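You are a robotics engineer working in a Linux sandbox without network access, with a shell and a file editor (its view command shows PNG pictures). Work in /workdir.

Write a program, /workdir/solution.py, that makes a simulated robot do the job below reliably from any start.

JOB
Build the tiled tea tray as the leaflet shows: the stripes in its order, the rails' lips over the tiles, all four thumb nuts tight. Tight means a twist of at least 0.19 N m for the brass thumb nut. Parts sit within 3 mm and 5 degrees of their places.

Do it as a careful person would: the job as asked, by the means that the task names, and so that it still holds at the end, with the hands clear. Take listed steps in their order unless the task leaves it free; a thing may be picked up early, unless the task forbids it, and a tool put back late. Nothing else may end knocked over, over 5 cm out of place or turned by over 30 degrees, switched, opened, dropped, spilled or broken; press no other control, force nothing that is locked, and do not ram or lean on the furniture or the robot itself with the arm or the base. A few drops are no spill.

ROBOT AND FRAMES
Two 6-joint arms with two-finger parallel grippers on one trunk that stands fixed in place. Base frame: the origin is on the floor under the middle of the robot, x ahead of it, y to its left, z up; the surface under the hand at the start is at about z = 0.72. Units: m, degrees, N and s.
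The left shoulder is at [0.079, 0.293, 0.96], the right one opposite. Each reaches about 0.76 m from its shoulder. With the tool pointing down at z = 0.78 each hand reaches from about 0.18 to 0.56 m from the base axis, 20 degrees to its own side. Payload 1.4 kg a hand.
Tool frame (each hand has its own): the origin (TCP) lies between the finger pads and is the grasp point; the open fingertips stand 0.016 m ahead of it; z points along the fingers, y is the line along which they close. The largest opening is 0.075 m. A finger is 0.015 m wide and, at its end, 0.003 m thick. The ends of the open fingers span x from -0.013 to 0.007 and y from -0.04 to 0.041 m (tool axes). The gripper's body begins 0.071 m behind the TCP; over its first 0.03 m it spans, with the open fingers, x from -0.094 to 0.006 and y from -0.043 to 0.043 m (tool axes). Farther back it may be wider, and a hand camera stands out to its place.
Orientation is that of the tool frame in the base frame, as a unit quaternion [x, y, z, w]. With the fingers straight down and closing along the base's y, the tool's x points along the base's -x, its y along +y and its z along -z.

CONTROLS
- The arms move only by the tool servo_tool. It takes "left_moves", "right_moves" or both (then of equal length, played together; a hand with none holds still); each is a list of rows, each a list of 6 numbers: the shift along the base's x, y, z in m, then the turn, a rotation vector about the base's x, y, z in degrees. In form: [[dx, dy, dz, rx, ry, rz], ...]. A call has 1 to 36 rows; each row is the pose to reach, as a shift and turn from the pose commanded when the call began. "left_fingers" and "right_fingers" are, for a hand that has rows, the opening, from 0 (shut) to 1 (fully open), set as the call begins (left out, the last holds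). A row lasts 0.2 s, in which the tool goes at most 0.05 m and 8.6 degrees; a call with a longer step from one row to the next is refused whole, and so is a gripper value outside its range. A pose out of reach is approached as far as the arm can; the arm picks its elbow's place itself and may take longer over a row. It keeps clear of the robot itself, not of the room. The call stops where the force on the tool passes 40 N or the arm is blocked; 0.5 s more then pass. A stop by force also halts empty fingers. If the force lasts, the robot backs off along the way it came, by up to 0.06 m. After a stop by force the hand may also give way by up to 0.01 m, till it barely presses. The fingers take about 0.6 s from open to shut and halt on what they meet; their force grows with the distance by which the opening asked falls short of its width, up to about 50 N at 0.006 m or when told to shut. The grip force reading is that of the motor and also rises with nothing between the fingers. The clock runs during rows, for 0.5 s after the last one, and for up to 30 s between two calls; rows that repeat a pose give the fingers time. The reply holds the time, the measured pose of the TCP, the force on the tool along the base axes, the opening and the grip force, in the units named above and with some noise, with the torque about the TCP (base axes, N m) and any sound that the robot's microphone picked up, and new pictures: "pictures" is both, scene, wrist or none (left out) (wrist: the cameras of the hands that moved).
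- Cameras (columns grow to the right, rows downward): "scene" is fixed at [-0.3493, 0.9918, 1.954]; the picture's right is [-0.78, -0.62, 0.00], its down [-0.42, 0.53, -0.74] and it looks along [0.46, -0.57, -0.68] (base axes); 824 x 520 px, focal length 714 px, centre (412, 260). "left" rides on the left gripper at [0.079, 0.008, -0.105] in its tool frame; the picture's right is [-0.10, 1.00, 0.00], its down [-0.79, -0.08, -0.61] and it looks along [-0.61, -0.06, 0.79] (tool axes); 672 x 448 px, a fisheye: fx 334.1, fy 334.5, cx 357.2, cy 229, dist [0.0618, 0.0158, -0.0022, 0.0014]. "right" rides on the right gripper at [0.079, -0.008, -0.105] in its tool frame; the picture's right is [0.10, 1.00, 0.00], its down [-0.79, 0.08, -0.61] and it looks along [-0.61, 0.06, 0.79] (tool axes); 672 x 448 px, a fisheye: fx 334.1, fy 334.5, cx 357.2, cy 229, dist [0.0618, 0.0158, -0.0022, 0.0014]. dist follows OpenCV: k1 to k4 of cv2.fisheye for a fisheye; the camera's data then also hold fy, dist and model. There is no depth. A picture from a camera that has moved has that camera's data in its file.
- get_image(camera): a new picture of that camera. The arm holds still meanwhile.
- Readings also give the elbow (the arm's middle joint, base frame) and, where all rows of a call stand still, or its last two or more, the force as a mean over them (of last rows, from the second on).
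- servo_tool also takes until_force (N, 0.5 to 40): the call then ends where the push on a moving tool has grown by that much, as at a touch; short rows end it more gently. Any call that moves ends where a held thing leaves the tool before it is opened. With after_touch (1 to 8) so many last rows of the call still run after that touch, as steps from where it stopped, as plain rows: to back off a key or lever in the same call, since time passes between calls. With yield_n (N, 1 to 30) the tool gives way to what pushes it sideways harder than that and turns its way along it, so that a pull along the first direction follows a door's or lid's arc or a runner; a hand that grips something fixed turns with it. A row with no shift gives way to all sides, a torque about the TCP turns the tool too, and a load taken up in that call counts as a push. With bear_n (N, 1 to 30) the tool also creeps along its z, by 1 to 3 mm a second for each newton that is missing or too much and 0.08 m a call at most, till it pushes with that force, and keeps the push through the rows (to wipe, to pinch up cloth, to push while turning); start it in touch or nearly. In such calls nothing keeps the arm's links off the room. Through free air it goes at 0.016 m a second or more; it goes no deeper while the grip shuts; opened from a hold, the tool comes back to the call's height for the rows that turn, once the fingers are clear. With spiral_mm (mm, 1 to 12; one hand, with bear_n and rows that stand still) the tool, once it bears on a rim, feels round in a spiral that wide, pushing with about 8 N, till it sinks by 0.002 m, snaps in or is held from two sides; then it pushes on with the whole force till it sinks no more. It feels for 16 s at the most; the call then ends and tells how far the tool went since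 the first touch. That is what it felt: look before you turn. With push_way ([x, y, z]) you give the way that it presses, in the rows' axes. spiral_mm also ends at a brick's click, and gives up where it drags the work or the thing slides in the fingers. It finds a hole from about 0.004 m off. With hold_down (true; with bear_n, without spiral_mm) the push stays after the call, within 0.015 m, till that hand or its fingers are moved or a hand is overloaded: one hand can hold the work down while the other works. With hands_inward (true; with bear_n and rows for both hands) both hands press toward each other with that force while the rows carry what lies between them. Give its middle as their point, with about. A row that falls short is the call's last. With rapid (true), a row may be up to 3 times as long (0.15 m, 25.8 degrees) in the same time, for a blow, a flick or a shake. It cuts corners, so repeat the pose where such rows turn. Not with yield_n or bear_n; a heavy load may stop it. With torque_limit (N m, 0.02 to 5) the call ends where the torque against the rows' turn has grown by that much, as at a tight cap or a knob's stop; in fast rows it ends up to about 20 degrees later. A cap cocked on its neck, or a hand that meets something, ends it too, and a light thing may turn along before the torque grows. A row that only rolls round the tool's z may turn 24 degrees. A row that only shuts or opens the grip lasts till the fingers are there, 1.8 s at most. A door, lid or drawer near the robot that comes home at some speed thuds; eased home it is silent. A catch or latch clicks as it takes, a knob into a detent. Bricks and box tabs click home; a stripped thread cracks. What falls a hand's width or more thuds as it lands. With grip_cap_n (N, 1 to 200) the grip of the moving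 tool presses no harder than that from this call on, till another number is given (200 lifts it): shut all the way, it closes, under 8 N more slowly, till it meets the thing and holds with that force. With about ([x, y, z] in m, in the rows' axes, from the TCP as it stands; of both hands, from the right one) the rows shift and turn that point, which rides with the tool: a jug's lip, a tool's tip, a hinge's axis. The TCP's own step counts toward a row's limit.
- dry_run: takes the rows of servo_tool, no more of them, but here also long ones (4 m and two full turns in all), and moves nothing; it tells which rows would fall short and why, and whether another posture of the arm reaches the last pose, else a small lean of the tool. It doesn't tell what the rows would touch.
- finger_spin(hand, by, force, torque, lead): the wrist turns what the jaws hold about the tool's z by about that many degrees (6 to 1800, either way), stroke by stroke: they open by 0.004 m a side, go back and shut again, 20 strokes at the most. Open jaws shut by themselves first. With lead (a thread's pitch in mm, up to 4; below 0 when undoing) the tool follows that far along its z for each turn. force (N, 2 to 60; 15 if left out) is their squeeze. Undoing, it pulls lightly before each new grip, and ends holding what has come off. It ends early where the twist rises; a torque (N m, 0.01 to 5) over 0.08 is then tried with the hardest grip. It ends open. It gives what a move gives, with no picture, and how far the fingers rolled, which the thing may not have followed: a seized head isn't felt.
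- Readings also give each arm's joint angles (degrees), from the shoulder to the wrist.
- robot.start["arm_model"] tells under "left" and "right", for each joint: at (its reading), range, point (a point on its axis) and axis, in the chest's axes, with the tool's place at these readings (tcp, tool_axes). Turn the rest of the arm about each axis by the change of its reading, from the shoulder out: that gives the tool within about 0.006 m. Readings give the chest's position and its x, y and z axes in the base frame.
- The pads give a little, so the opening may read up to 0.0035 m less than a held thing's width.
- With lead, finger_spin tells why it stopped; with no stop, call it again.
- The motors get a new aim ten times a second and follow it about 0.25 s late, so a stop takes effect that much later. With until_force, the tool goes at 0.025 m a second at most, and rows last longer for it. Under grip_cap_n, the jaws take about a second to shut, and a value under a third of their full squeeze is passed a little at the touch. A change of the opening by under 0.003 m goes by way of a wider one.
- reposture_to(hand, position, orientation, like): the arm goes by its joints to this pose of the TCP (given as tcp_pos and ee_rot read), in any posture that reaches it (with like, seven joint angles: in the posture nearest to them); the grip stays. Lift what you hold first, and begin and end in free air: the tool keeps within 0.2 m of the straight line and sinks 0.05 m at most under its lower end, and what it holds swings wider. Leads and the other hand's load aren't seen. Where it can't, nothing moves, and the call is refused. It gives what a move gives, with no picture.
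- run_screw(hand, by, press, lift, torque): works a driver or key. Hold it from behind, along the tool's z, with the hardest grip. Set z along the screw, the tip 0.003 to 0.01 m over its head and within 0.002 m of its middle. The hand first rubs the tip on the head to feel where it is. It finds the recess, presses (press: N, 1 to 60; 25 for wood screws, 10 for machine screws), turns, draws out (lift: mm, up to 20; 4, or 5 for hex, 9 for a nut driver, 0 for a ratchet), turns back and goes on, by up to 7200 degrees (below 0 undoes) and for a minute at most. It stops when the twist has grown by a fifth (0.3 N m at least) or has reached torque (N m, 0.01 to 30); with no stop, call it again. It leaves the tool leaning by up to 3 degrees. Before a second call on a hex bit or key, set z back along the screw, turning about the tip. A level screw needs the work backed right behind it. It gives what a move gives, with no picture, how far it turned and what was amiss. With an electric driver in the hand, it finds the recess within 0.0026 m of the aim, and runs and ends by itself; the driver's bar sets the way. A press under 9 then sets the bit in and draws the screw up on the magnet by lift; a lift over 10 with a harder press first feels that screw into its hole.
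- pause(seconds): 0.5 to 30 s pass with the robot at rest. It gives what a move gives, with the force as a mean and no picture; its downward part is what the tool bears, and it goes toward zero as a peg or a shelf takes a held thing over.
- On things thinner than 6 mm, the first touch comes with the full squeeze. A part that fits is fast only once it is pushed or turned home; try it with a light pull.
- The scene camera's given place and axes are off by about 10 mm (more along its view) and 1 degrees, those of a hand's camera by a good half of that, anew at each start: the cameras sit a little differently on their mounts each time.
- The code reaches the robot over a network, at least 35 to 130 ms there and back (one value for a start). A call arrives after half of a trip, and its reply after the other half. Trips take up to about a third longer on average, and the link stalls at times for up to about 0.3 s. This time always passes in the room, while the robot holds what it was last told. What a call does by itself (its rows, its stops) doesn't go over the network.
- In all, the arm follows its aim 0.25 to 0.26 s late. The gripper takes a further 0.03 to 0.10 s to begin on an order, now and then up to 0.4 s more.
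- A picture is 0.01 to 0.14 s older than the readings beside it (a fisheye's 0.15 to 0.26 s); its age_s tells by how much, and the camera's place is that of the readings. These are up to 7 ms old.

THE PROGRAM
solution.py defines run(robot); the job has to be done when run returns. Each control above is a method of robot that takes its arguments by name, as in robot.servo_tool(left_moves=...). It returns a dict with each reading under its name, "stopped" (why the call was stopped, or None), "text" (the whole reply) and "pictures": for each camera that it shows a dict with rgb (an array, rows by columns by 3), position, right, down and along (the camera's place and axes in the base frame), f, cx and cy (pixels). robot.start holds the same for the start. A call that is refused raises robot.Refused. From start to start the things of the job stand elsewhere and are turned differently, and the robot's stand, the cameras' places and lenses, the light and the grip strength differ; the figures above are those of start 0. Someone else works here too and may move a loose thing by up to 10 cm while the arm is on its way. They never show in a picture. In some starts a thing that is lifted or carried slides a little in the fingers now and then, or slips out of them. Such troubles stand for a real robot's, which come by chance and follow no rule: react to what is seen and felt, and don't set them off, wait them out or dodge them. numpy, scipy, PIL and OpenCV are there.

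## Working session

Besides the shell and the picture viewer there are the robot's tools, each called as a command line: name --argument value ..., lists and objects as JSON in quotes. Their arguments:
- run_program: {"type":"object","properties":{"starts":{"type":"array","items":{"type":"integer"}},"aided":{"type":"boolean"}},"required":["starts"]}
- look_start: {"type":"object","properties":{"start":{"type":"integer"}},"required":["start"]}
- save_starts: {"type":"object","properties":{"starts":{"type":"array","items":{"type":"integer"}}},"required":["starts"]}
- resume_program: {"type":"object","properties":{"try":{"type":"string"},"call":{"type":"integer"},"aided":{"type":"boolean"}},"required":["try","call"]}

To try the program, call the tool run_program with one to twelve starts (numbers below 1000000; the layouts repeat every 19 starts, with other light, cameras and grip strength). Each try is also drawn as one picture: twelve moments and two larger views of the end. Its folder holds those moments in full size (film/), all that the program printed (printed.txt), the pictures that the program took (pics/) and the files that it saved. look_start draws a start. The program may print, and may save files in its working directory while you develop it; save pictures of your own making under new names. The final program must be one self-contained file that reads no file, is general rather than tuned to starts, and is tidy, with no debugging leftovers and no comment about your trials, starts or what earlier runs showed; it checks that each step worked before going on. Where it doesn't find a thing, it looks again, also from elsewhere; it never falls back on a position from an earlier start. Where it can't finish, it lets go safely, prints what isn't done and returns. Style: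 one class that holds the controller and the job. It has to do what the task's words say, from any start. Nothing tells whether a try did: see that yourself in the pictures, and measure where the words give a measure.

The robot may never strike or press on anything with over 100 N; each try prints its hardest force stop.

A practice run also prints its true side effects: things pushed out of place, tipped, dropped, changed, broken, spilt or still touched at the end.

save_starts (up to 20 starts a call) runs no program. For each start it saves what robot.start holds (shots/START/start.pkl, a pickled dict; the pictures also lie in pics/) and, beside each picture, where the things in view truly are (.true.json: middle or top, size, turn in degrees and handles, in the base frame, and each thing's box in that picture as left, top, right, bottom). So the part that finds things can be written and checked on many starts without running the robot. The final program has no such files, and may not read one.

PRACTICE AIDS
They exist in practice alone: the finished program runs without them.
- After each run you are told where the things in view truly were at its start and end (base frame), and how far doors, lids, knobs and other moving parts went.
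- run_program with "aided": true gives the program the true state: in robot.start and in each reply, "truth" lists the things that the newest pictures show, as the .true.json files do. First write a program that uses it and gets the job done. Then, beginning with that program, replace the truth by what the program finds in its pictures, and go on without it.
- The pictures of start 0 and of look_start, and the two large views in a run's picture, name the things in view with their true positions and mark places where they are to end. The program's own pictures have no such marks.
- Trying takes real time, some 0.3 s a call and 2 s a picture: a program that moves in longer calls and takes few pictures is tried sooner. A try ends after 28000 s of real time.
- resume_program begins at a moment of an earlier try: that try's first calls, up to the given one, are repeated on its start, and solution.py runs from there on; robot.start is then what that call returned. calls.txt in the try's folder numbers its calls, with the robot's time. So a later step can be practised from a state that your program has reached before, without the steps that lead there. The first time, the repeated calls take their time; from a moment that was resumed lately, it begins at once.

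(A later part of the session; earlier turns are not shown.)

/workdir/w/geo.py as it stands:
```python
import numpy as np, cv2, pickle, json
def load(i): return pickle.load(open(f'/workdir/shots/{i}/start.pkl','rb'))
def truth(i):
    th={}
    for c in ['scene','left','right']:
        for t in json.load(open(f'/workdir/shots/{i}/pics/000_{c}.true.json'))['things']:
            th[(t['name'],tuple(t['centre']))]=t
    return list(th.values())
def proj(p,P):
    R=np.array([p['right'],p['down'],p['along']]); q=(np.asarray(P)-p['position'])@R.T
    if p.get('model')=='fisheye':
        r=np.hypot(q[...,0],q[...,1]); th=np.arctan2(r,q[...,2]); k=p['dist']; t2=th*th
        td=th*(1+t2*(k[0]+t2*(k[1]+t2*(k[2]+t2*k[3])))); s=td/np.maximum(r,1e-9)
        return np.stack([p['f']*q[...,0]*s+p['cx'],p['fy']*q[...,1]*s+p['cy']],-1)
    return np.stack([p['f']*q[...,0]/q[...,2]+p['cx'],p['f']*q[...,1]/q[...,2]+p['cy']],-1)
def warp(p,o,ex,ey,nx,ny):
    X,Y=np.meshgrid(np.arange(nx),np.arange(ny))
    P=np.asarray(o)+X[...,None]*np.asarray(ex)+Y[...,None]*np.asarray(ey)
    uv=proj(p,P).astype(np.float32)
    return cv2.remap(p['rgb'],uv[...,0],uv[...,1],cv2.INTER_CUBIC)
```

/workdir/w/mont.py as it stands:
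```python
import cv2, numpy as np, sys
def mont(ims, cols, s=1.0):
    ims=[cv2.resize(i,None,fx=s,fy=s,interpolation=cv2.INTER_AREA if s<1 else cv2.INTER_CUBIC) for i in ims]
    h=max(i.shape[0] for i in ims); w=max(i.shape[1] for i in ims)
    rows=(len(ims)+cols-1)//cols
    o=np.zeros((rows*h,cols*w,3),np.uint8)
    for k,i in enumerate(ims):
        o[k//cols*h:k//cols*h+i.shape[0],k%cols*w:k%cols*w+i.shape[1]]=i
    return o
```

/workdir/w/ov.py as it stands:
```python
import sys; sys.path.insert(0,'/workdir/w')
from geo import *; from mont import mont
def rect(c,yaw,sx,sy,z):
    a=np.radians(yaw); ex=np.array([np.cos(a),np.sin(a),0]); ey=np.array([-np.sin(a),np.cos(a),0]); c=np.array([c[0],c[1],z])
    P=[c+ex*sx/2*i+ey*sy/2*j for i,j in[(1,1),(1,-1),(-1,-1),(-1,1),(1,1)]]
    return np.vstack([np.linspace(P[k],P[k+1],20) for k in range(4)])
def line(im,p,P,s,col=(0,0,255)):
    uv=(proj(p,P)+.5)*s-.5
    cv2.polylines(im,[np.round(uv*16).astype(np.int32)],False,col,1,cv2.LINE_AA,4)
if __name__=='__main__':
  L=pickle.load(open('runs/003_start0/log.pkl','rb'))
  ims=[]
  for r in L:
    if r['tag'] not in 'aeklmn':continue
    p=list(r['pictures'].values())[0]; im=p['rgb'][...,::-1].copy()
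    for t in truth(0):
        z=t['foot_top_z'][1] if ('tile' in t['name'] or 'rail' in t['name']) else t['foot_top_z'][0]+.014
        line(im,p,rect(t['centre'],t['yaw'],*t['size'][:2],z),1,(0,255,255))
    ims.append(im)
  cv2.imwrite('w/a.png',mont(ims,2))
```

run_program --starts '[0,6,7,13]' --aided true

```text
start 0: the program ran to its end; ended at 72 s after 33 calls; force stops 0; side effects: none; picture: runs/004_start0/film.png
truly, at the start (base frame, m): walnut base board middle [0.42, -0.06, 0.746], turned -90.0 degrees; wide white tile middle [0.537, 0.188, 0.733], turned -89.0 degrees; narrow grey tile middle [0.6, 0.121, 0.731], turned -112.0 degrees; wide white tile middle [0.535, 0.315, 0.733], turned -89.0 degrees; narrow black tile middle [0.536, 0.275, 0.733], turned -89.0 degrees; wide beige tile middle [0.662, 0.246, 0.725], turned -5.0 degrees; narrow black tile middle [0.381, 0.193, 0.733], turned -89.0 degrees; wide white tile middle [0.382, 0.153, 0.733], turned -89.0 degrees; narrow grey tile middle [0.534, 0.355, 0.733], turned -89.0 degrees; wide beige tile middle [0.38, 0.266, 0.733], turned -89.0 degrees; narrow grey tile middle [0.38, 0.226, 0.733], turned -89.0 degrees; wide white tile middle [0.379, 0.313, 0.733], turned -89.0 degrees; narrow black tile middle [0.378, 0.353, 0.733], turned -89.0 degrees; long rail middle [0.48, -0.28, 0.735], turned 0.0 degrees; handle bar middle [0.55, -0.403, 0.749], turned -90.0 degrees; long rail middle [0.48, -0.338, 0.735], turned 0.0 degrees
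truly, at the end (base frame, m): walnut base board middle [0.42, -0.06, 0.746], turned -90.0 degrees; wide white tile middle [0.537, 0.188, 0.733], turned -89.0 degrees; narrow grey tile middle [0.6, 0.121, 0.731], turned -112.0 degrees; wide white tile middle [0.535, 0.315, 0.733], turned -89.0 degrees; narrow black tile middle [0.536, 0.275, 0.733], turned -89.0 degrees; wide beige tile middle [0.662, 0.246, 0.725], turned -5.0 degrees; narrow black tile middle [0.381, 0.193, 0.733], turned -89.0 degrees; wide white tile middle [0.382, 0.153, 0.733], turned -89.0 degrees; narrow grey tile middle [0.534, 0.355, 0.733], turned -89.0 degrees; wide beige tile middle [0.38, 0.266, 0.733], turned -89.0 degrees; narrow grey tile middle [0.38, 0.226, 0.733], turned -89.0 degrees; wide white tile middle [0.379, 0.313, 0.733], turned -89.0 degrees; narrow black tile middle [0.378, 0.353, 0.733], turned -89.0 degrees; long rail middle [0.48, -0.28, 0.735], turned 0.0 degrees; handle bar middle [0.55, -0.403, 0.749], turned -90.0 degrees; long rail middle [0.48, -0.338, 0.735], turned 0.0 degrees
6  0.7] [-0.15  0.33 -0.43] [0.7, 0.9, -0.8] None 4.29
right [ 0.4  -0.14  0.83] t 19.0 err [-0.3 -0.4  0.1] [-0.22  0.26 -0.26] [3.3, 0.2, 0.1] None 3.64
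right [ 0.4  -0.14  0.86] t 21.6 err [ 0.  -0.7  0.1] [0.24 0.29 0.21] [3.4, 0.6, -0.5] None 4.11
right [ 0.4  -0.11  0.86] t 24.6 err [ 0.  -0.3  1.1] [-0.1  -0.33  0.2 ] [-3.2, -0.8, -1.1] None 4.55
right [ 0.4  -0.09  0.85] t 26.8 err [-1.  -1.4 -0.4] [0.07 0.09 0.27] [2.3, 1.5, -0.2] None 3.77
right [ 0.4  -0.14  0.92] t 29.7 err [0.8 0.  0.5] [ 0.   -0.23  0.  ] [-1.9, -0.3, -0.5] None 4.14
right [ 0.36 -0.42  0.82] t 31.9 err [-1.4  0.7  0.8] [-0.46  0.    0.  ] [-0.3, -0.2, 0.8] None 3.48
right [ 0.36 -0.36  0.79] t 34.7 err [-1.2  0.6  0.5] [ 0.06 -0.01  0.21] [1.9, -0.9, -0.6] None 4.54
right [ 0.54 -0.33  0.81] t 36.3 err [-3.4  0.3 -0.7] [ 0.01 -0.32 -0.1 ] [-4.3, -0.4, 0.7] None 3.11
right [ 0.42 -0.37  0.79] t 40.2 err [-0.5 -0.7  0.6] [-0.06  0.01  0.11] [2.7, -1.9, -1.5] None 5.08
right [ 0.36 -0.36  0.88] t 42.6 err [2.4 1.4 0.2] [ 0.   -0.11  0.11] [-2.8, -0.3, 0.0] None 1.7
right [ 0.3  -0.42  0.95] t 44.0 err [0.8 2.9 0.3] [-0.11  0.11 -0.11] [0.7, -0.7, -1.2] None 1.97
left [0.4  0.02 0.92] t 46.9 err [ 4.7 -5.7  1.3] [-0.23  0.11 -0.23] [-5.4, 2.6, -1.2] None 4.45
left [0.37 0.08 0.82] t 48.7 err [ 1.4 -1.2  1.9] [-0.11  0.23 -0.11] [3.7, -2.6, -0.3] None 3.32
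left [ 0.4  -0.06  0.81] t 50.5 err [ 1.2 -0.6  3.5] [-0.23  0.   -0.23] [-2.1, 1.2, 1.5] None 3.27
left [ 0.4  -0.13  0.81] t 51.5 err [-2.7 37.2  2.3] [ 0.13  7.66 -0.1 ] [1.3, -2.3, -0.3] None 2.69
left [ 0.33 -0.04  0.84] t 53.4 err [-3.3 37.8 -0.8] [-0.09  7.48 -0.13] [1.8, -3.0, -1.5] None 3.22
left [0.42 0.04 0.84] t 54.8 err [-12.6  32.   -1. ] [-0.23  4.44  0.02] [-8.5, 4.1, 0.7] None 2.88
left [0.42 0.04 0.84] t 57.8 err [-11.2  31.2  -2.3] [3.24 3.42 0.15] [2.3, -2.1, -1.1] None 4.17
left [0.4  0.02 0.83] t 59.9 err [-10.7  31.   -1.3] [4.58 0.93 0.19] [2.1, -2.8, -0.3] None 4.31
left [0.4  0.02 0.83] t 61.7 err [-10.   31.2  -1. ] [4.85 0.62 0.22] [2.2, -2.2, -0.5] None 3.66
left [0.4  0.02 0.86] t 64.3 err [-10.1  30.8  -1.5] [ 2.04  3.97 -0.01] [1.1, 0.1, 0.4] None 4.51
left [ 0.4  -0.01  0.86] t 67.2 err [-11.   30.9  -0.8] [-2.88  3.42 -0.41] [0.5, -0.4, 0.0] None 4.81
left [ 0.4  -0.03  0.85] t 69.4 err [-11.2  30.9  -1.8] [-4.27  1.91 -0.14] [2.0, -1.8, -1.6] None 3.69
left [0.4  0.02 0.92] t 72.4 err [-11.   31.9  -1.9] [-0.46  4.59  0.23] [0.7, -0.8, 0.4] None 4.53
wall 1797869590.1331234 120.15716695785522

start 6: the program ran to its end; ended at 74 s after 33 calls; force stops 0; side effects: none; picture: runs/004_start6/film.png
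truly, at the start (base frame, m): walnut base board middle [0.37, -0.01, 0.746], turned -90.0 degrees; wide white tile middle [0.488, 0.242, 0.733], turned -90.0 degrees; narrow grey tile middle [0.488, 0.202, 0.733], turned -90.0 degrees; wide white tile middle [0.488, 0.369, 0.733], turned -90.0 degrees; narrow black tile middle [0.488, 0.329, 0.733], turned -90.0 degrees; wide beige tile middle [0.488, 0.289, 0.733], turned -90.0 degrees; narrow black tile middle [0.546, 0.107, 0.725], turned 139.0 degrees; wide white tile middle [0.332, 0.209, 0.733], turned -90.0 degrees; narrow grey tile middle [0.488, 0.409, 0.733], turned -90.0 degrees; wide beige tile middle [0.332, 0.322, 0.733], turned -90.0 degrees; narrow grey tile middle [0.332, 0.282, 0.733], turned -90.0 degrees; wide white tile middle [0.332, 0.369, 0.733], turned -90.0 degrees; narrow black tile middle [0.332, 0.409, 0.733], turned -90.0 degrees; long rail middle [0.43, -0.23, 0.735], turned 0.0 degrees; handle bar middle [0.5, -0.353, 0.749], turned -90.0 degrees; long rail middle [0.43, -0.288, 0.735], turned 0.0 degrees
truly, at the end (base frame, m): walnut base board middle [0.37, -0.01, 0.746], turned -90.0 degrees; wide white tile middle [0.488, 0.242, 0.733], turned -90.0 degrees; narrow grey tile middle [0.488, 0.202, 0.733], turned -90.0 degrees; wide white tile middle [0.488, 0.369, 0.733], turned -90.0 degrees; narrow black tile middle [0.488, 0.329, 0.733], turned -90.0 degrees; wide beige tile middle [0.488, 0.289, 0.733], turned -90.0 degrees; narrow black tile middle [0.546, 0.107, 0.725], turned 139.0 degrees; wide white tile middle [0.332, 0.209, 0.733], turned -90.0 degrees; narrow grey tile middle [0.488, 0.409, 0.733], turned -90.0 degrees; wide beige tile middle [0.332, 0.322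, 0.733], turned -90.0 degrees; narrow grey tile middle [0.332, 0.282, 0.733], turned -90.0 degrees; wide white tile middle [0.332, 0.369, 0.733], turned -90.0 degrees; narrow black tile middle [0.332, 0.409, 0.733], turned -90.0 degrees; long rail middle [0.43, -0.23, 0.735], turned 0.0 degrees; handle bar middle [0.5, -0.353, 0.749], turned -90.0 degrees; long rail middle [0.43, -0.288, 0.735], turned 0.0 degrees
2
right [ 0.35 -0.09  0.83] t 18.6 err [-0.9 -0.6 -1. ] [-0.31  0.34 -0.27] [2.8, 1.8, 0.5] None 4.38
right [ 0.35 -0.09  0.83] t 20.3 err [-0.5 -0.5 -0.9] [-0.15  0.02 -0.31] [2.5, 0.8, -0.3] None 3.4
right [ 0.35 -0.09  0.86] t 22.9 err [ 0.4  0.3 -0.8] [-0.01  0.34  0.16] [1.0, -0.7, -1.7] None 3.79
right [ 0.35 -0.06  0.86] t 25.9 err [0.8 0.3 0.3] [-0.21 -0.29  0.09] [-3.6, -0.3, 0.4] None 4.2
right [ 0.35 -0.04  0.85] t 28.1 err [ 0.  -0.4 -1.2] [0.  0.  0.2] [2.5, 1.4, -0.2] None 3.77
right [ 0.35 -0.09  0.92] t 31.0 err [-0.2  1.  -0.7] [-0.11 -0.11 -0.11] [-0.5, 0.4, -1.3] None 4.15
right [ 0.31 -0.37  0.82] t 33.2 err [-0.4 -2.1  0.7] [-0.46 -0.11 -0.23] [0.7, -0.1, 0.6] None 3.62
right [ 0.31 -0.31  0.79] t 36.0 err [0.3 0.8 0.6] [ 0.21 -0.01  0.14] [-2.0, 0.0, 1.1] None 3.87
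right [ 0.49 -0.28  0.81] t 37.5 err [ 3.1  2.  -1.9] [ 0.06 -0.05 -0.09] [-3.8, -0.7, 0.4] None 2.85
right [ 0.37 -0.32  0.79] t 41.5 err [ 0.3 -0.5 -0.2] [-0.07 -0.1  -0.17] [3.2, -0.9, -1.0] None 4.75
right [ 0.31 -0.31  0.88] t 43.9 err [-0.3  0.8 -0.5] [0.23 0.11 0.  ] [-2.2, -0.3, -0.2] None 2.67
right [ 0.3  -0.42  0.95] t 45.3 err [-0.9 -1.4 -0.1] [-0.11  0.   -0.23] [-2.2, 0.9, -1.7] None 2.13
left [0.35 0.07 0.92] t 48.0 err [-0.9 -1.8  0.1] [-0.46  0.11 -0.11] [-2.5, 1.9, -0.4] None 4.06
left [0.32 0.13 0.82] t 49.8 err [ 0.6 -2.2 -0.7] [-0.11  0.    0.23] [0.4, -1.0, 0.8] None 3.26
left [ 0.35 -0.01  0.81] t 51.6 err [-0.2  0.3 -2.2] [-0.34  0.    0.  ] [-2.7, 2.6, 0.5] None 3.24
left [ 0.35 -0.08  0.81] t 53.2 err [-0.9 -0.4 -1.2] [-0.18  0.07 -0.37] [-1.9, 3.4, 0.1] None 3.17
left [0.28 0.01 0.84] t 55.0 err [ 1.3 -0.3 -1.4] [-0.34  0.3  -0.06] [2.0, -1.2, -1.1] None 2.89
left [0.37 0.09 0.84] t 56.9 err [0.6 1.7 0.1] [ 0.23 -0.07 -0.02] [-3.2, 2.0, 0.1] None 3.24
left [0.37 0.09 0.84] t 59.5 err [-0.1 -0.3 -0.8] [-0.11  0.3   0.46] [2.2, -2.4, -0.9] None 4.22
left [0.35 0.07 0.83] t 61.7 err [ 0.5  0.4 -0.7] [0.23 0.25 0.27] [0.1, 1.6, -0.2] None 4.51
left [0.35 0.07 0.83] t 63.4 err [ 0.1  0.7 -0.3] [0.24 0.21 0.02] [0.7, -0.4, 0.1] None 3.73
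left [0.35 0.07 0.86] t 66.0 err [1.2 0.2 0.5] [-0.09 -0.12 -0.26] [0.9, -1.8, -0.4] None 4.05
left [0.35 0.04 0.86] t 69.0 err [-0.3  1.1  1. ] [ 0.22  0.07 -0.2 ] [-3.4, 1.9, -0.5] None 5.23
left [0.35 0.02 0.85] t 71.2 err [-0.1  0.8 -0.4] [ 0.25  0.04 -0.36] [2.7, -1.6, -0.4] None 3.85
left [0.35 0.07 0.92] t 74.2 err [ 0.7 -0.6  0.1] [0. 0. 0.] [-1.4, 0.9, -1.0] None 4.47
wall 1797869591.3049057 121.11603999137878

start 7: the program ran to its end; ended at 73 s after 33 calls; force stops 0; side effects: none; picture: runs/004_start7/film.png
truly, at the start (base frame, m): walnut base board middle [0.461, 0.008, 0.746], turned -89.0 degrees; wide white tile middle [0.65, 0.141, 0.725], turned 93.0 degrees; narrow grey tile middle [0.594, 0.208, 0.733], turned -90.0 degrees; wide white tile middle [0.593, 0.375, 0.733], turned -90.0 degrees; narrow black tile middle [0.593, 0.335, 0.733], turned -90.0 degrees; wide beige tile middle [0.593, 0.295, 0.733], turned -90.0 degrees; narrow black tile middle [0.438, 0.254, 0.733], turned -90.0 degrees; wide white tile middle [0.438, 0.214, 0.733], turned -90.0 degrees; narrow grey tile middle [0.592, 0.415, 0.733], turned -90.0 degrees; wide beige tile middle [0.437, 0.327, 0.733], turned -90.0 degrees; narrow grey tile middle [0.437, 0.287, 0.733], turned -90.0 degrees; wide white tile middle [0.437, 0.374, 0.733], turned -90.0 degrees; narrow black tile middle [0.436, 0.414, 0.733], turned -90.0 degrees; long rail middle [0.53, -0.23, 0.735], turned 0.0 degrees; handle bar middle [0.6, -0.353, 0.749], turned -90.0 degrees; long rail middle [0.53, -0.288, 0.735], turned 0.0 degrees
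truly, at the end (base frame, m): walnut base board middle [0.461, 0.008, 0.746], turned -89.0 degrees; wide white tile middle [0.65, 0.141, 0.725], turned 93.0 degrees; narrow grey tile middle [0.594, 0.208, 0.733], turned -90.0 degrees; wide white tile middle [0.593, 0.375, 0.733], turned -90.0 degrees; narrow black tile middle [0.593, 0.335, 0.733], turned -90.0 degrees; wide beige tile middle [0.593, 0.295, 0.733], turned -90.0 degrees; narrow black tile middle [0.438, 0.254, 0.733], turned -90.0 degrees; wide white tile middle [0.438, 0.214, 0.733], turned -90.0 degrees; narrow grey tile middle [0.592, 0.415, 0.733], turned -90.0 degrees; wide beige tile middle [0.437, 0.327, 0.733], turned -90.0 degrees; narrow grey tile middle [0.437, 0.287, 0.733], turned -90.0 degrees; wide white tile middle [0.437, 0.374, 0.733], turned -90.0 degrees; narrow black tile middle [0.436, 0.414, 0.733], turned -90.0 degrees; long rail middle [0.53, -0.23, 0.735], turned 0.0 degrees; handle bar middle [0.6, -0.353, 0.749], turned -90.0 degrees; long rail middle [0.53, -0.288, 0.735], turned 0.0 degrees
t [ 0.441 -0.072  0.83 ] t 19.4 err [-9.5  8.3 -1.2] [ 3.18 -0.35 -0.03] [0.8, 0.5, -0.1] None 3.83
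right [ 0.441 -0.072  0.86 ] t 21.9 err [-9.7  8.  -1.2] [ 1.77 -2.75  0.29] [2.7, 1.3, -1.1] None 4.16
right [ 0.441 -0.042  0.86 ] t 24.9 err [-8.6  8.3 -0.1] [-2.27 -3.01  0.41] [-4.1, -1.2, -0.4] None 4.18
right [ 0.441 -0.022  0.85 ] t 27.1 err [-9.3  8.  -0.1] [-3.24 -1.23  0.04] [-3.7, -2.1, -0.5] None 3.35
right [ 0.441 -0.072  0.92 ] t 30.0 err [-8.9  7.9  0.1] [ 0.11 -3.9  -0.34] [-3.2, -1.5, -1.1] None 3.94
right [ 0.401 -0.352  0.82 ] t 32.2 err [-9.3  7.1  0.8] [-0.23 -3.67 -0.34] [-0.7, -0.2, 1.8] None 3.57
right [ 0.401 -0.292  0.79 ] t 35.0 err [-9.6  8.  -0.7] [-3.36 -0.83  0.07] [-2.6, -0.6, -0.7] None 4.57
right [ 0.581 -0.262  0.81 ] t 36.7 err [-8.9  9.4 -1.2] [-3.   -1.57 -0.24] [-9.1, -2.7, 0.3] None 3.23
right [ 0.461 -0.302  0.79 ] t 40.7 err [-8.2  8.3  0.5] [ 2.9  -1.91 -0.25] [-2.8, 1.1, 0.6] None 4.89
right [ 0.401 -0.292  0.88 ] t 43.1 err [-9.5  9.2 -0.6] [ 0.34 -3.55  0.34] [1.0, -0.2, -0.5] None 2.02
right [ 0.3  -0.42  0.95] t 44.6 err [-8.6  8.8 -2.4] [-0.11 -3.44  0.  ] [2.9, -2.1, 0.6] None 2.1
left [0.441 0.088 0.92 ] t 47.4 err [-0.2 -1.2  0.3] [-0.34  0.   -0.11] [-3.9, 1.9, -0.8] None 4.09
left [0.411 0.148 0.82 ] t 49.1 err [-1.1 -0.4 -1. ] [-0.23  0.34  0.11] [4.0, -2.0, -0.7] None 3.49
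left [0.441 0.008 0.81 ] t 50.9 err [-1.7 -2.1  1.4] [ 0.    0.11 -0.11] [-3.5, 2.8, 0.0] None 3.27
left [ 0.441 -0.062  0.81 ] t 52.5 err [-1.5 -1.6 -0.5] [-0.11  0.18 -0.01] [-1.5, 0.7, 0.0] None 3.32
left [0.371 0.028 0.84 ] t 54.2 err [-0.3 -2.  -1.9] [-0.02  0.3   0.11] [2.1, -2.0, -0.8] None 3.53
left [0.461 0.108 0.84 ] t 55.6 err [-7.2 -4.2  1. ] [ 0.02 -2.36  0.23] [-0.4, 0.8, 2.3] None 3.67
left [0.461 0.108 0.84 ] t 58.2 err [-6.9 -5.3 -1.3] [-1.56 -1.17  0.1 ] [3.7, -1.5, 0.2] None 4.93
left [0.441 0.088 0.83 ] t 60.4 err [-7.1 -4.6 -0.4] [-1.94 -0.08  0.19] [0.0, -0.3, 1.7] None 4.15
left [0.441 0.088 0.83 ] t 62.1 err [-7.2 -3.7 -1.4] [-1.68  0.12  0.35] [0.0, -0.9, -0.6] None 3.89
left [0.441 0.088 0.86 ] t 64.7 err [-7.6 -5.2 -0.3] [-0.98 -1.61 -0.28] [3.5, -0.8, -0.3] None 4.34
left [0.441 0.058 0.86 ] t 67.7 err [-7.  -5.4  0.3] [ 1.27 -2.12 -0.2 ] [-4.2, 1.6, -0.5] None 4.64
left [0.441 0.038 0.85 ] t 69.8 err [-8.1 -5.6 -1. ] [ 2.11 -0.62 -0.04] [-0.6, 1.3, -0.5] None 3.86
left [0.441 0.088 0.92 ] t 72.8 err [-6.3 -5.6 -1. ] [ 0.23 -2.06  0.  ] [-4.2, 1.1, -0.9] None 4.55
wall 1797869596.4380586 123.6534743309021

start 13: the program ran to its end; ended at 74 s after 33 calls; force stops 1, the hardest at 40 N; side effects: none; picture: runs/004_start13/film.png
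truly, at the start (base frame, m): walnut base board middle [0.461, -0.012, 0.746], turned -91.0 degrees; wide white tile middle [0.595, 0.247, 0.733], turned -87.0 degrees; narrow grey tile middle [0.597, 0.207, 0.733], turned -87.0 degrees; wide white tile middle [0.588, 0.374, 0.733], turned -87.0 degrees; narrow black tile middle [0.59, 0.334, 0.733], turned -87.0 degrees; wide beige tile middle [0.592, 0.294, 0.733], turned -87.0 degrees; narrow black tile middle [0.444, 0.194, 0.733], turned -97.0 degrees; wide white tile middle [0.65, 0.091, 0.725], turned -97.0 degrees; narrow grey tile middle [0.586, 0.414, 0.733], turned -87.0 degrees; wide beige tile middle [0.435, 0.319, 0.733], turned -87.0 degrees; narrow grey tile middle [0.437, 0.279, 0.733], turned -87.0 degrees; wide white tile middle [0.432, 0.366, 0.733], turned -87.0 degrees; narrow black tile middle [0.43, 0.406, 0.733], turned -87.0 degrees; long rail middle [0.53, -0.23, 0.735], turned 0.0 degrees; handle bar middle [0.6, -0.353, 0.749], turned -90.0 degrees; long rail middle [0.53, -0.288, 0.735], turned 0.0 degrees
truly, at the end (base frame, m): walnut base board middle [0.461, -0.012, 0.746], turned -91.0 degrees; wide white tile middle [0.595, 0.247, 0.733], turned -87.0 degrees; narrow grey tile middle [0.597, 0.207, 0.733], turned -87.0 degrees; wide white tile middle [0.588, 0.374, 0.733], turned -87.0 degrees; narrow black tile middle [0.59, 0.334, 0.733], turned -87.0 degrees; wide beige tile middle [0.592, 0.294, 0.733], turned -87.0 degrees; narrow black tile middle [0.444, 0.194, 0.733], turned -97.0 degrees; wide white tile middle [0.65, 0.091, 0.725], turned -97.0 degrees; narrow grey tile middle [0.586, 0.414, 0.733], turned -87.0 degrees; wide beige tile middle [0.435, 0.319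, 0.733], turned -87.0 degrees; narrow grey tile middle [0.437, 0.279, 0.733], turned -87.0 degrees; wide white tile middle [0.432, 0.366, 0.733], turned -87.0 degrees; narrow black tile middle [0.43, 0.406, 0.733], turned -87.0 degrees; long rail middle [0.53, -0.23, 0.735], turned 0.0 degrees; handle bar middle [0.6, -0.353, 0.749], turned -90.0 degrees; long rail middle [0.53, -0.288, 0.735], turned 0.0 degrees
 -0.2] None 4.82
right [ 0.441 -0.062  0.86 ] t 24.9 err [-4.2  3.4 -1.2] [-0.98 -1.97  0.2 ] [1.9, 1.7, 0.6] None 4.96
right [ 0.441 -0.042  0.85 ] t 27.0 err [-5.8  3.4 -2. ] [-1.7  -0.63  0.11] [4.2, 2.0, -0.6] None 3.63
right [ 0.441 -0.092  0.92 ] t 30.0 err [-4.4  4.1 -1.3] [ 0.23 -1.95 -0.34] [-5.4, -1.6, -0.5] None 4.46
right [ 0.401 -0.372  0.82 ] t 32.1 err [-7.7  2.5  2.6] [ 0.   -1.6  -0.34] [-3.0, -0.1, 0.8] None 4.3
right [ 0.401 -0.312  0.79 ] t 34.9 err [-5.7  4.1 -0.1] [-1.64 -0.57  0.21] [1.3, 0.4, 0.7] None 4.22
right [ 0.581 -0.282  0.81 ] t 36.5 err [-3.   4.4  0.4] [-1.43 -0.87  0.06] [-5.5, -1.3, 0.3] None 3.5
right [ 0.461 -0.322  0.79 ] t 40.5 err [-5.   4.6 -0.9] [ 1.62 -1.18 -0.06] [-0.5, 0.4, 0.5] None 4.8
right [ 0.401 -0.312  0.88 ] t 42.8 err [-4.7  5.2 -0.7] [ 0.23 -1.95  0.  ] [-1.3, -0.3, -0.1] None 2.68
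right [ 0.3  -0.42  0.95] t 44.4 err [-8.2  1.5 -1.5] [-0.23 -1.83 -0.23] [2.1, -1.7, 0.6] None 1.35
left [0.441 0.068 0.92 ] t 47.1 err [ 33.5 -19.8  -3.9] [-5.05 -8.03 -0.23] [-12.3, 7.4, -7.0] None 4.56
left [0.411 0.128 0.82 ] t 48.9 err [-1.1 -0.5  1.6] [0.11 0.34 0.  ] [6.5, -2.4, -1.5] None 3.33
left [ 0.441 -0.012  0.81 ] t 50.8 err [ 33.  -26.   -0.6] [-5.85 -8.03 -0.23] [-4.1, 4.0, -1.4] None 3.54
left [ 0.441 -0.082  0.81 ] t 53.4 err [-18.8  14.5 -35. ] [ 4.23  4.89 -0.48] [4.7, -5.3, -1.8] stopped in row 5 (left hand): the force on the tool passed its limit at 40 N (the readings are from after the stop); the commanded pose is now the measured one 4.06
left [0.371 0.008 0.84 ] t 55.2 err [-19.9  18.8 -37.3] [ 5.04  5.5  -0.16] [4.2, -5.8, -1.9] None 3.92
left [0.461 0.088 0.84 ] t 56.7 err [ 14.   -9.2 -49.8] [-0.76 -7.87 -1.77] [-14.4, 6.5, -2.9] None 4.08
left [0.461 0.088 0.84 ] t 59.3 err [-25.4   7.3 -34.6] [ 3.74 -1.74 -1.13] [2.6, -1.8, 0.7] None 5.02
left [0.441 0.068 0.83 ] t 61.4 err [-25.8   7.  -36.6] [ 2.1  -3.48 -1.27] [4.3, -1.8, -2.5] None 4.32
left [0.441 0.068 0.83 ] t 63.2 err [-25.4   7.6 -35.9] [ 2.12 -3.85  0.45] [2.3, -2.2, -0.7] None 3.68
left [0.441 0.068 0.86 ] t 65.8 err [-25.    8.6 -35.6] [ 4.58 -0.48  0.73] [2.7, -1.0, -0.2] None 4.41
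left [0.441 0.038 0.86 ] t 68.8 err [-25.9   7.  -34.7] [ 2.3   3.37 -1.97] [-4.1, 2.9, -0.1] None 4.96
left [0.441 0.018 0.85 ] t 70.9 err [-26.2   8.3 -36.2] [ 0.08  4.68 -1.7 ] [1.9, 0.0, -0.9] None 3.72
left [0.441 0.068 0.92 ] t 73.9 err [-24.9   5.7 -36.5] [ 3.55  1.72 -1.26] [1.2, -1.4, -0.8] None 4.76
wall 1797869600.9810145 130.6271848678589
```

```bash
cd /workdir; grep wall runs/*/printed.txt
```

```text
runs/004_start0/printed.txt:wall 1797869469.9759574
runs/004_start0/printed.txt:wall 1797869590.1331234 120.15716695785522
runs/004_start13/printed.txt:wall 1797869470.3538306
runs/004_start13/printed.txt:wall 1797869600.9810145 130.6271848678589
runs/004_start6/printed.txt:wall 1797869470.188867
runs/004_start6/printed.txt:wall 1797869591.3049057 121.11603999137878
runs/004_start7/printed.txt:wall 1797869472.784585
runs/004_start7/printed.txt:wall 1797869596.4380586 123.6534743309021
```

```bash
cd /workdir
python3 - <<'E'
import pickle,numpy as np
for s in (13,7,0):
  L=pickle.load(open(f'runs/004_start{s}/log.pkl','rb'))
  for r in L:
    h=r['hand']
    if r['tag'] in('left0','left1','left2','left3','left5','right0','right2','right3','right5'):
        ex=[l for l in r['text'].split('\n') if not l.startswith(('left_','right_','t:','chest','pictures')) and 'allow' not in l]
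        print(s,r['tag'],r[h+'_joint angles'],r[h+'_moment'],ex)
E
grep -n '^right' runs/004_start13/printed.txt | head -7
```

```text
13 right0 [25.9, 50.1, 0.0, 46.2, 83.3, 90.0, 25.6] [0.04, -0.05, 0.03] []
13 right2 [34.0, 65.6, 0.0, 41.9, 72.1, 89.8, 33.7] [0.03, -0.02, -0.01] []
13 right3 [43.3, 62.6, 0.0, 47.3, 59.3, 100.1, 42.2] [-0.01, 0.01, 0.05] []
13 right5 [22.4, 67.5, 0.0, 34.4, 84.5, 86.2, 22.0] [0.12, -0.34, 0.0] ['right hand out of reach, approached as far as the arm can: row 4 (row 4: joint 4 at its end (1 is at the shoulder); short by 0.007 m and 2.0 degrees)']
13 left0 [28.6, 54.7, 0.0, 38.4, 77.5, 89.5, 28.5] [-0.69, -1.15, -0.03] []
13 left1 [23.7, 42.1, 0.0, 83.5, 54.6, 90.0, 23.6] [0.02, 0.07, 0.0] []
13 left2 [36.4, 77.1, 0.0, 19.0, 74.0, 90.0, 36.2] [-0.79, -1.01, 0.01] []
13 left3 [45.3, 77.0, 0.0, 26.7, 72.0, 100.1, 43.9] [0.07, -0.03, 0.08] ['stops so far: 1, the hardest at 40 N', 'stopped in row 5 (left hand): the force on the tool passed its limit at 40 N (the readings are from after the stop); the commanded pose is now the measured one']
13 left5 [25.2, 73.2, 0.0, 32.7, 77.6, 87.9, 23.4] [-0.67, -1.4, 0.02] ['left hand out of reach, approached as far as the arm can: row 4 (row 4: joint 4 at its end (1 is at the shoulder); short by 0.01 m and 3.0 degrees)', 'stops so far: 1, the hardest at 40 N']
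7 right0 [28.6, 54.0, 0.0, 39.4, 84.4, 89.9, 28.5] [0.19, -0.21, 0.02] []
7 right2 [36.0, 71.0, 0.0, 32.1, 77.4, 89.9, 35.9] [0.02, 0.05, 0.02] []
7 right3 [44.8, 70.6, 0.0, 31.5, 67.1, 100.4, 43.9] [0.05, 0.01, -0.01] []
7 right5 [25.1, 68.7, 0.0, 31.0, 82.8, 86.5, 25.2] [0.29, -0.66, -0.03] ['right hand out of reach, approached as far as the arm can: row 4 (row 4: joint 4 at its end (1 is at the shoulder); short by 0.013 m and 3.0 degrees)']
7 left0 [26.5, 50.9, 0.0, 45.1, 83.8, 89.6, 26.4] [-0.03, 0.03, -0.05] []
7 left1 [21.0, 40.7, 0.0, 86.7, 52.8, 89.7, 21.1] [0.0, 0.01, 0.01] []
7 left2 [34.8, 67.4, 0.0, 38.5, 74.2, 89.9, 34.7] [-0.01, 0.02, 0.01] []
7 left3 [43.7, 65.1, 0.0, 42.4, 61.5, 100.1, 42.8] [-0.05, 0.0, 0.0] []
7 left5 [22.9, 67.6, 0.0, 33.8, 87.5, 86.3, 22.8] [0.04, 0.02, 0.0] ['left hand out of reach, approached as far as the arm can: row 4 (row 4: joint 4 at its end (1 is at the shoulder); short by 0.009 m and 2.0 degrees)']
0 right0 [22.5, 32.8, 0.0, 75.3, 71.6, 90.1, 22.3] [0.04, 0.01, 0.03] []
0 right2 [31.8, 47.9, 0.0, 76.1, 55.7, 89.9, 31.7] [0.06, -0.02, 0.04] []
0 right3 [42.3, 45.9, 0.0, 79.0, 44.0, 99.7, 41.1] [0.02, 0.01, -0.01] []
0 right5 [17.8, 51.7, 0.0, 65.0, 74.6, 86.5, 17.8] [-0.01, -0.03, -0.03] []
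0 left0 [36.3, 54.4, 0.0, 38.5, 87.1, 89.8, 36.0] [-0.04, 0.02, -0.02] []
0 left1 [31.8, 39.6, 0.0, 87.9, 52.7, 89.8, 31.7] [-0.01, -0.03, -0.01] []
0 left2 [43.0, 75.9, 0.0, 21.2, 82.7, 89.7, 42.8] [-0.03, -0.03, -0.01] []
0 left3 [47.6, 76.0, 0.0, 20.3, 78.7, 95.5, 47.2] [-0.01, 0.03, -0.02] ["left hand out of reach, approached as far as the arm can: row 2 (row 2: the arm can't take that pose from this posture; short by 0.037 m and 7.0 degrees)"]
0 left5 [27.5, 64.9, 0.0, 42.1, 87.6, 82.3, 26.6] [0.04, -0.01, 0.01] ['left hand out of reach, approached as far as the arm can: row 4 (row 4: joint 4 at its end (1 is at the shoulder); short by 0.011 m and 3.0 degrees)']
3:right [ 0.441 -0.092  0.92 ] t 3.1 err [ 1.5 -0.3  1.4] [ 0.23 -0.46  0.34] [-5.6, -2.3, -2.0] None 3.94
4:right [ 0.411 -0.152  0.82 ] t 4.9 err [-4.1 -0.8 -0.6] [ 0.    0.34 -0.34] [3.2, 0.8, -0.1] None 3.51
5:right [ 0.441 -0.012  0.81 ] t 6.7 err [ 0.8 -1.   1.8] [ 0.34 -0.11  0.23] [-5.1, -3.1, -0.1] None 3.68
6:right [0.441 0.058 0.81 ] t 8.2 err [-3.5 -2.1 -0.2] [-0.14  0.18  0.21] [3.9, 4.0, -0.1] None 3.48
7:right [ 0.371 -0.032  0.84 ] t 10.0 err [-0.6  1.  -3.1] [ 0.04  0.19 -0.23] [2.7, 2.1, 0.3] None 3.64
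8:right [ 0.461 -0.112  0.84 ] t 11.4 err [ 3.6  8.  -3.8] [ 1.15 -4.78 -0.01] [-7.4, -4.3, -1.0] None 2.95
9:right [ 0.461 -0.112  0.84 ] t 15.4 err [-6.1  3.9 -0.5] [ 1.26 -0.8  -0.46] [4.2, 1.9, 0.1] None 5.89
```

```bash
cd /workdir; python3 - <<'E'
import sys; sys.path.insert(0,'/workdir/w')
from ov import *
L=pickle.load(open('runs/004_start13/log.pkl','rb'))
ims=[]
for r in L:
    if r['tag'] not in ('left0','left1','left2','left3','right0','right2'):continue
    p=r['pictures'][r['hand']]; im=p['rgb'][...,::-1].copy()
    for t in truth(13):
        z=t['foot_top_z'][1] if ('tile' in t['name'] or 'rail' in t['name']) else t['foot_top_z'][0]+.014
        line(im,p,rect(t['centre'],t['yaw'],*t['size'][:2],z),1,(0,255,255))
    cv2.putText(im,r['tag'],(10,440),0,.7,(255,255,255),2)
    ims.append(im)
cv2.imwrite('w/a.png',mont(ims,3,.8))
E
ls runs/004_start13/film; python3 - <<'E'
import sys; sys.path.insert(0,'/workdir/w')
from mont import *
import glob
f=sorted(glob.glob('/workdir/runs/004_start13/film/*.png'))
cv2.imwrite('/workdir/w/b.png',mont([cv2.imread(x) for x in f[7:9]],2))
E
```

```text
00_0s.png
01_7s.png
02_15s.png
03_22s.png
04_27s.png
05_32s.png
06_47s.png
07_53s.png
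08_59s.png
09_66s.png
10_71s.png
11_74s.png
```

View /workdir/w/a.png

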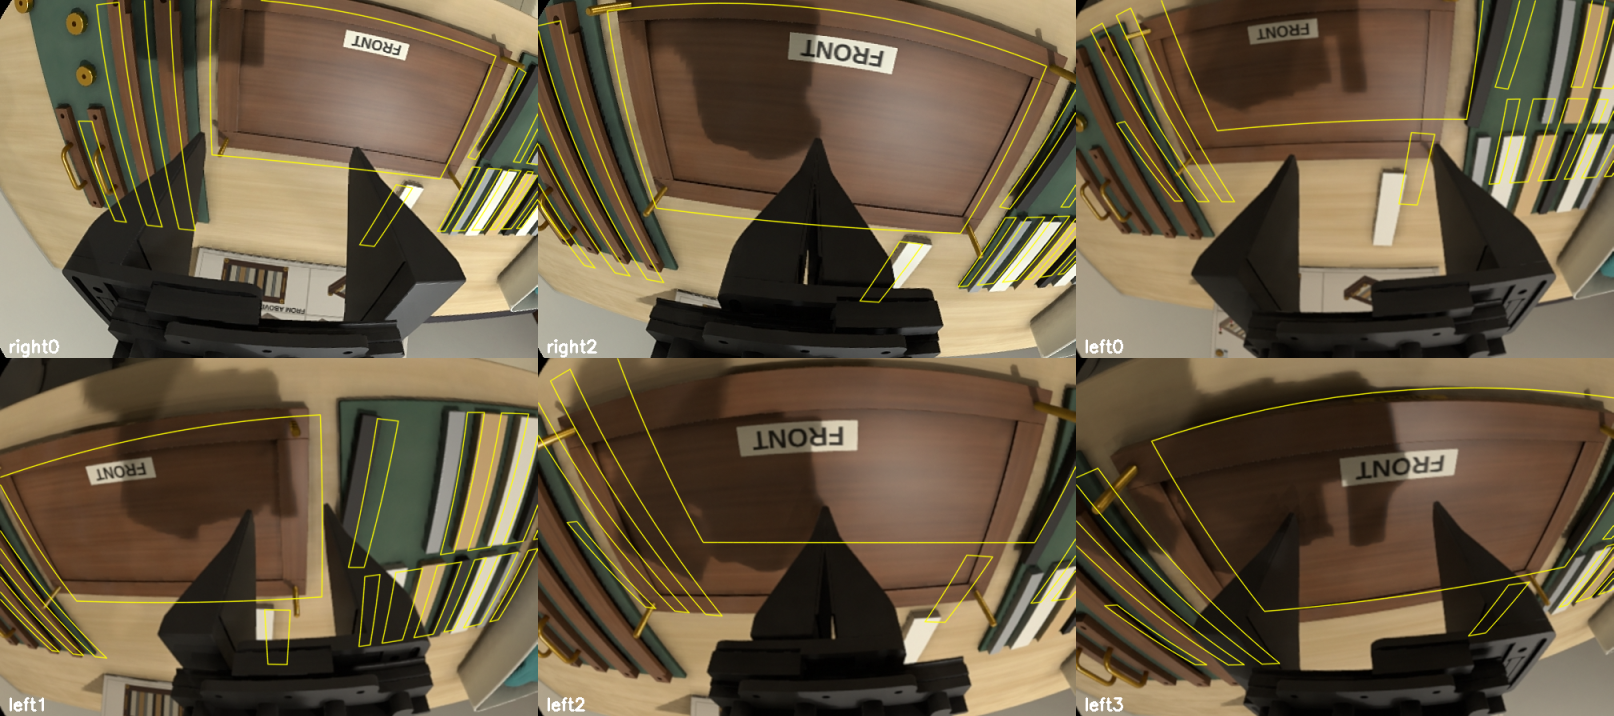

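View /workdir/w/b.png

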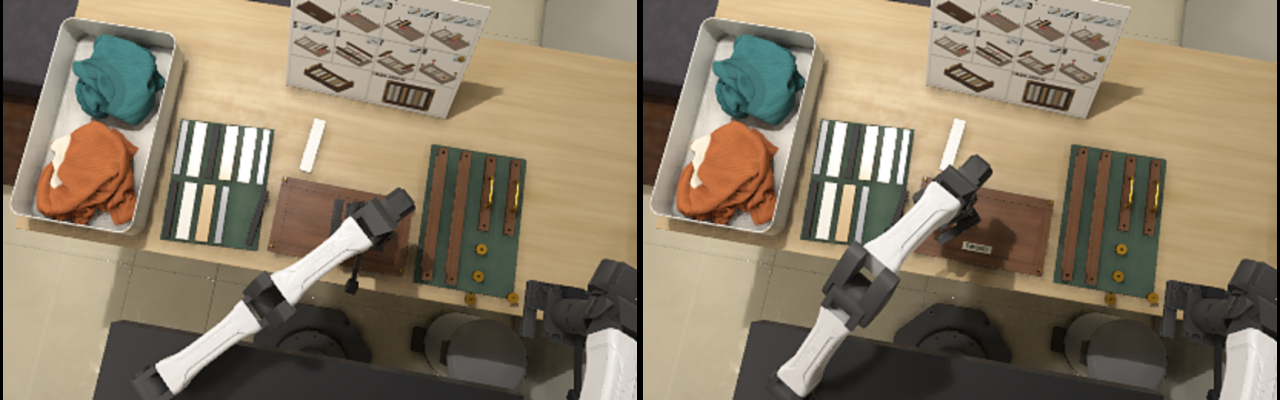

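```bash
cd /workdir; cat > w/fit0.py <<'E'
import sys; sys.path.insert(0,'/workdir/w')
from geo import *; from mont import mont
from scipy.spatial.transform import Rotation as Rot
from scipy.optimize import least_squares
def moved(p,x):
    q=dict(p); D=Rot.from_rotvec(x[3:6]).as_matrix()
    q['position']=p['position']+x[:3]
    for k in('right','down','along'): q[k]=D@p[k]
    return q
def ortho(p):
    R=np.array([p['right'],p['down'],p['along']]); U,_,V=np.linalg.svd(R); R=U@V
    q=dict(p); q['right'],q['down'],q['along']=R; return q
def feat(p):
    a=cv2.GaussianBlur(p['rgb'].astype(np.float32),(0,0),.8)
    return np.log(a+12)
def samp(img,uv):
    uv=uv.astype(np.float32); sh=uv.shape[:-1]; u=uv.reshape(-1,uv.shape[-2] if uv.ndim>2 else 1,2)
    o=cv2.remap(img,u[...,0],u[...,1],cv2.INTER_LINEAR,borderMode=cv2.BORDER_REPLICATE)
    return o.reshape(sh+o.shape[2:])
if __name__=='__main__':
  L=pickle.load(open('runs/003_start0/log.pkl','rb')); p=[r for r in L if r['tag']=='e'][0]['pictures']['right']
  im=p['rgb'][...,::-1]
  g=lambda a:(255*(a/255.)**.65).astype(np.uint8)
  cr=[im[10:110,30:160],im[235:335,110:240],im[260:360,470:600],im[70:170,542:672]]
  p=[r for r in L if r['tag']=='c'][0]['pictures']['right']; im=p['rgb'][...,::-1]
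  cr+=[im[130:230,280:410],im[105:205,160:290]]
  cv2.imwrite('w/a.png',mont([g(c) for c in cr],3,4))
  L=pickle.load(open('runs/004_start6/log.pkl','rb'))
  cv2.imwrite('w/b.png',mont([g(r['pictures']['right']['rgb'][...,::-1]) for r in L if r['tag'] in('n0','n1','n2','n3')],2))
E
python3 w/fit0.py
```

```text
(no output)
```

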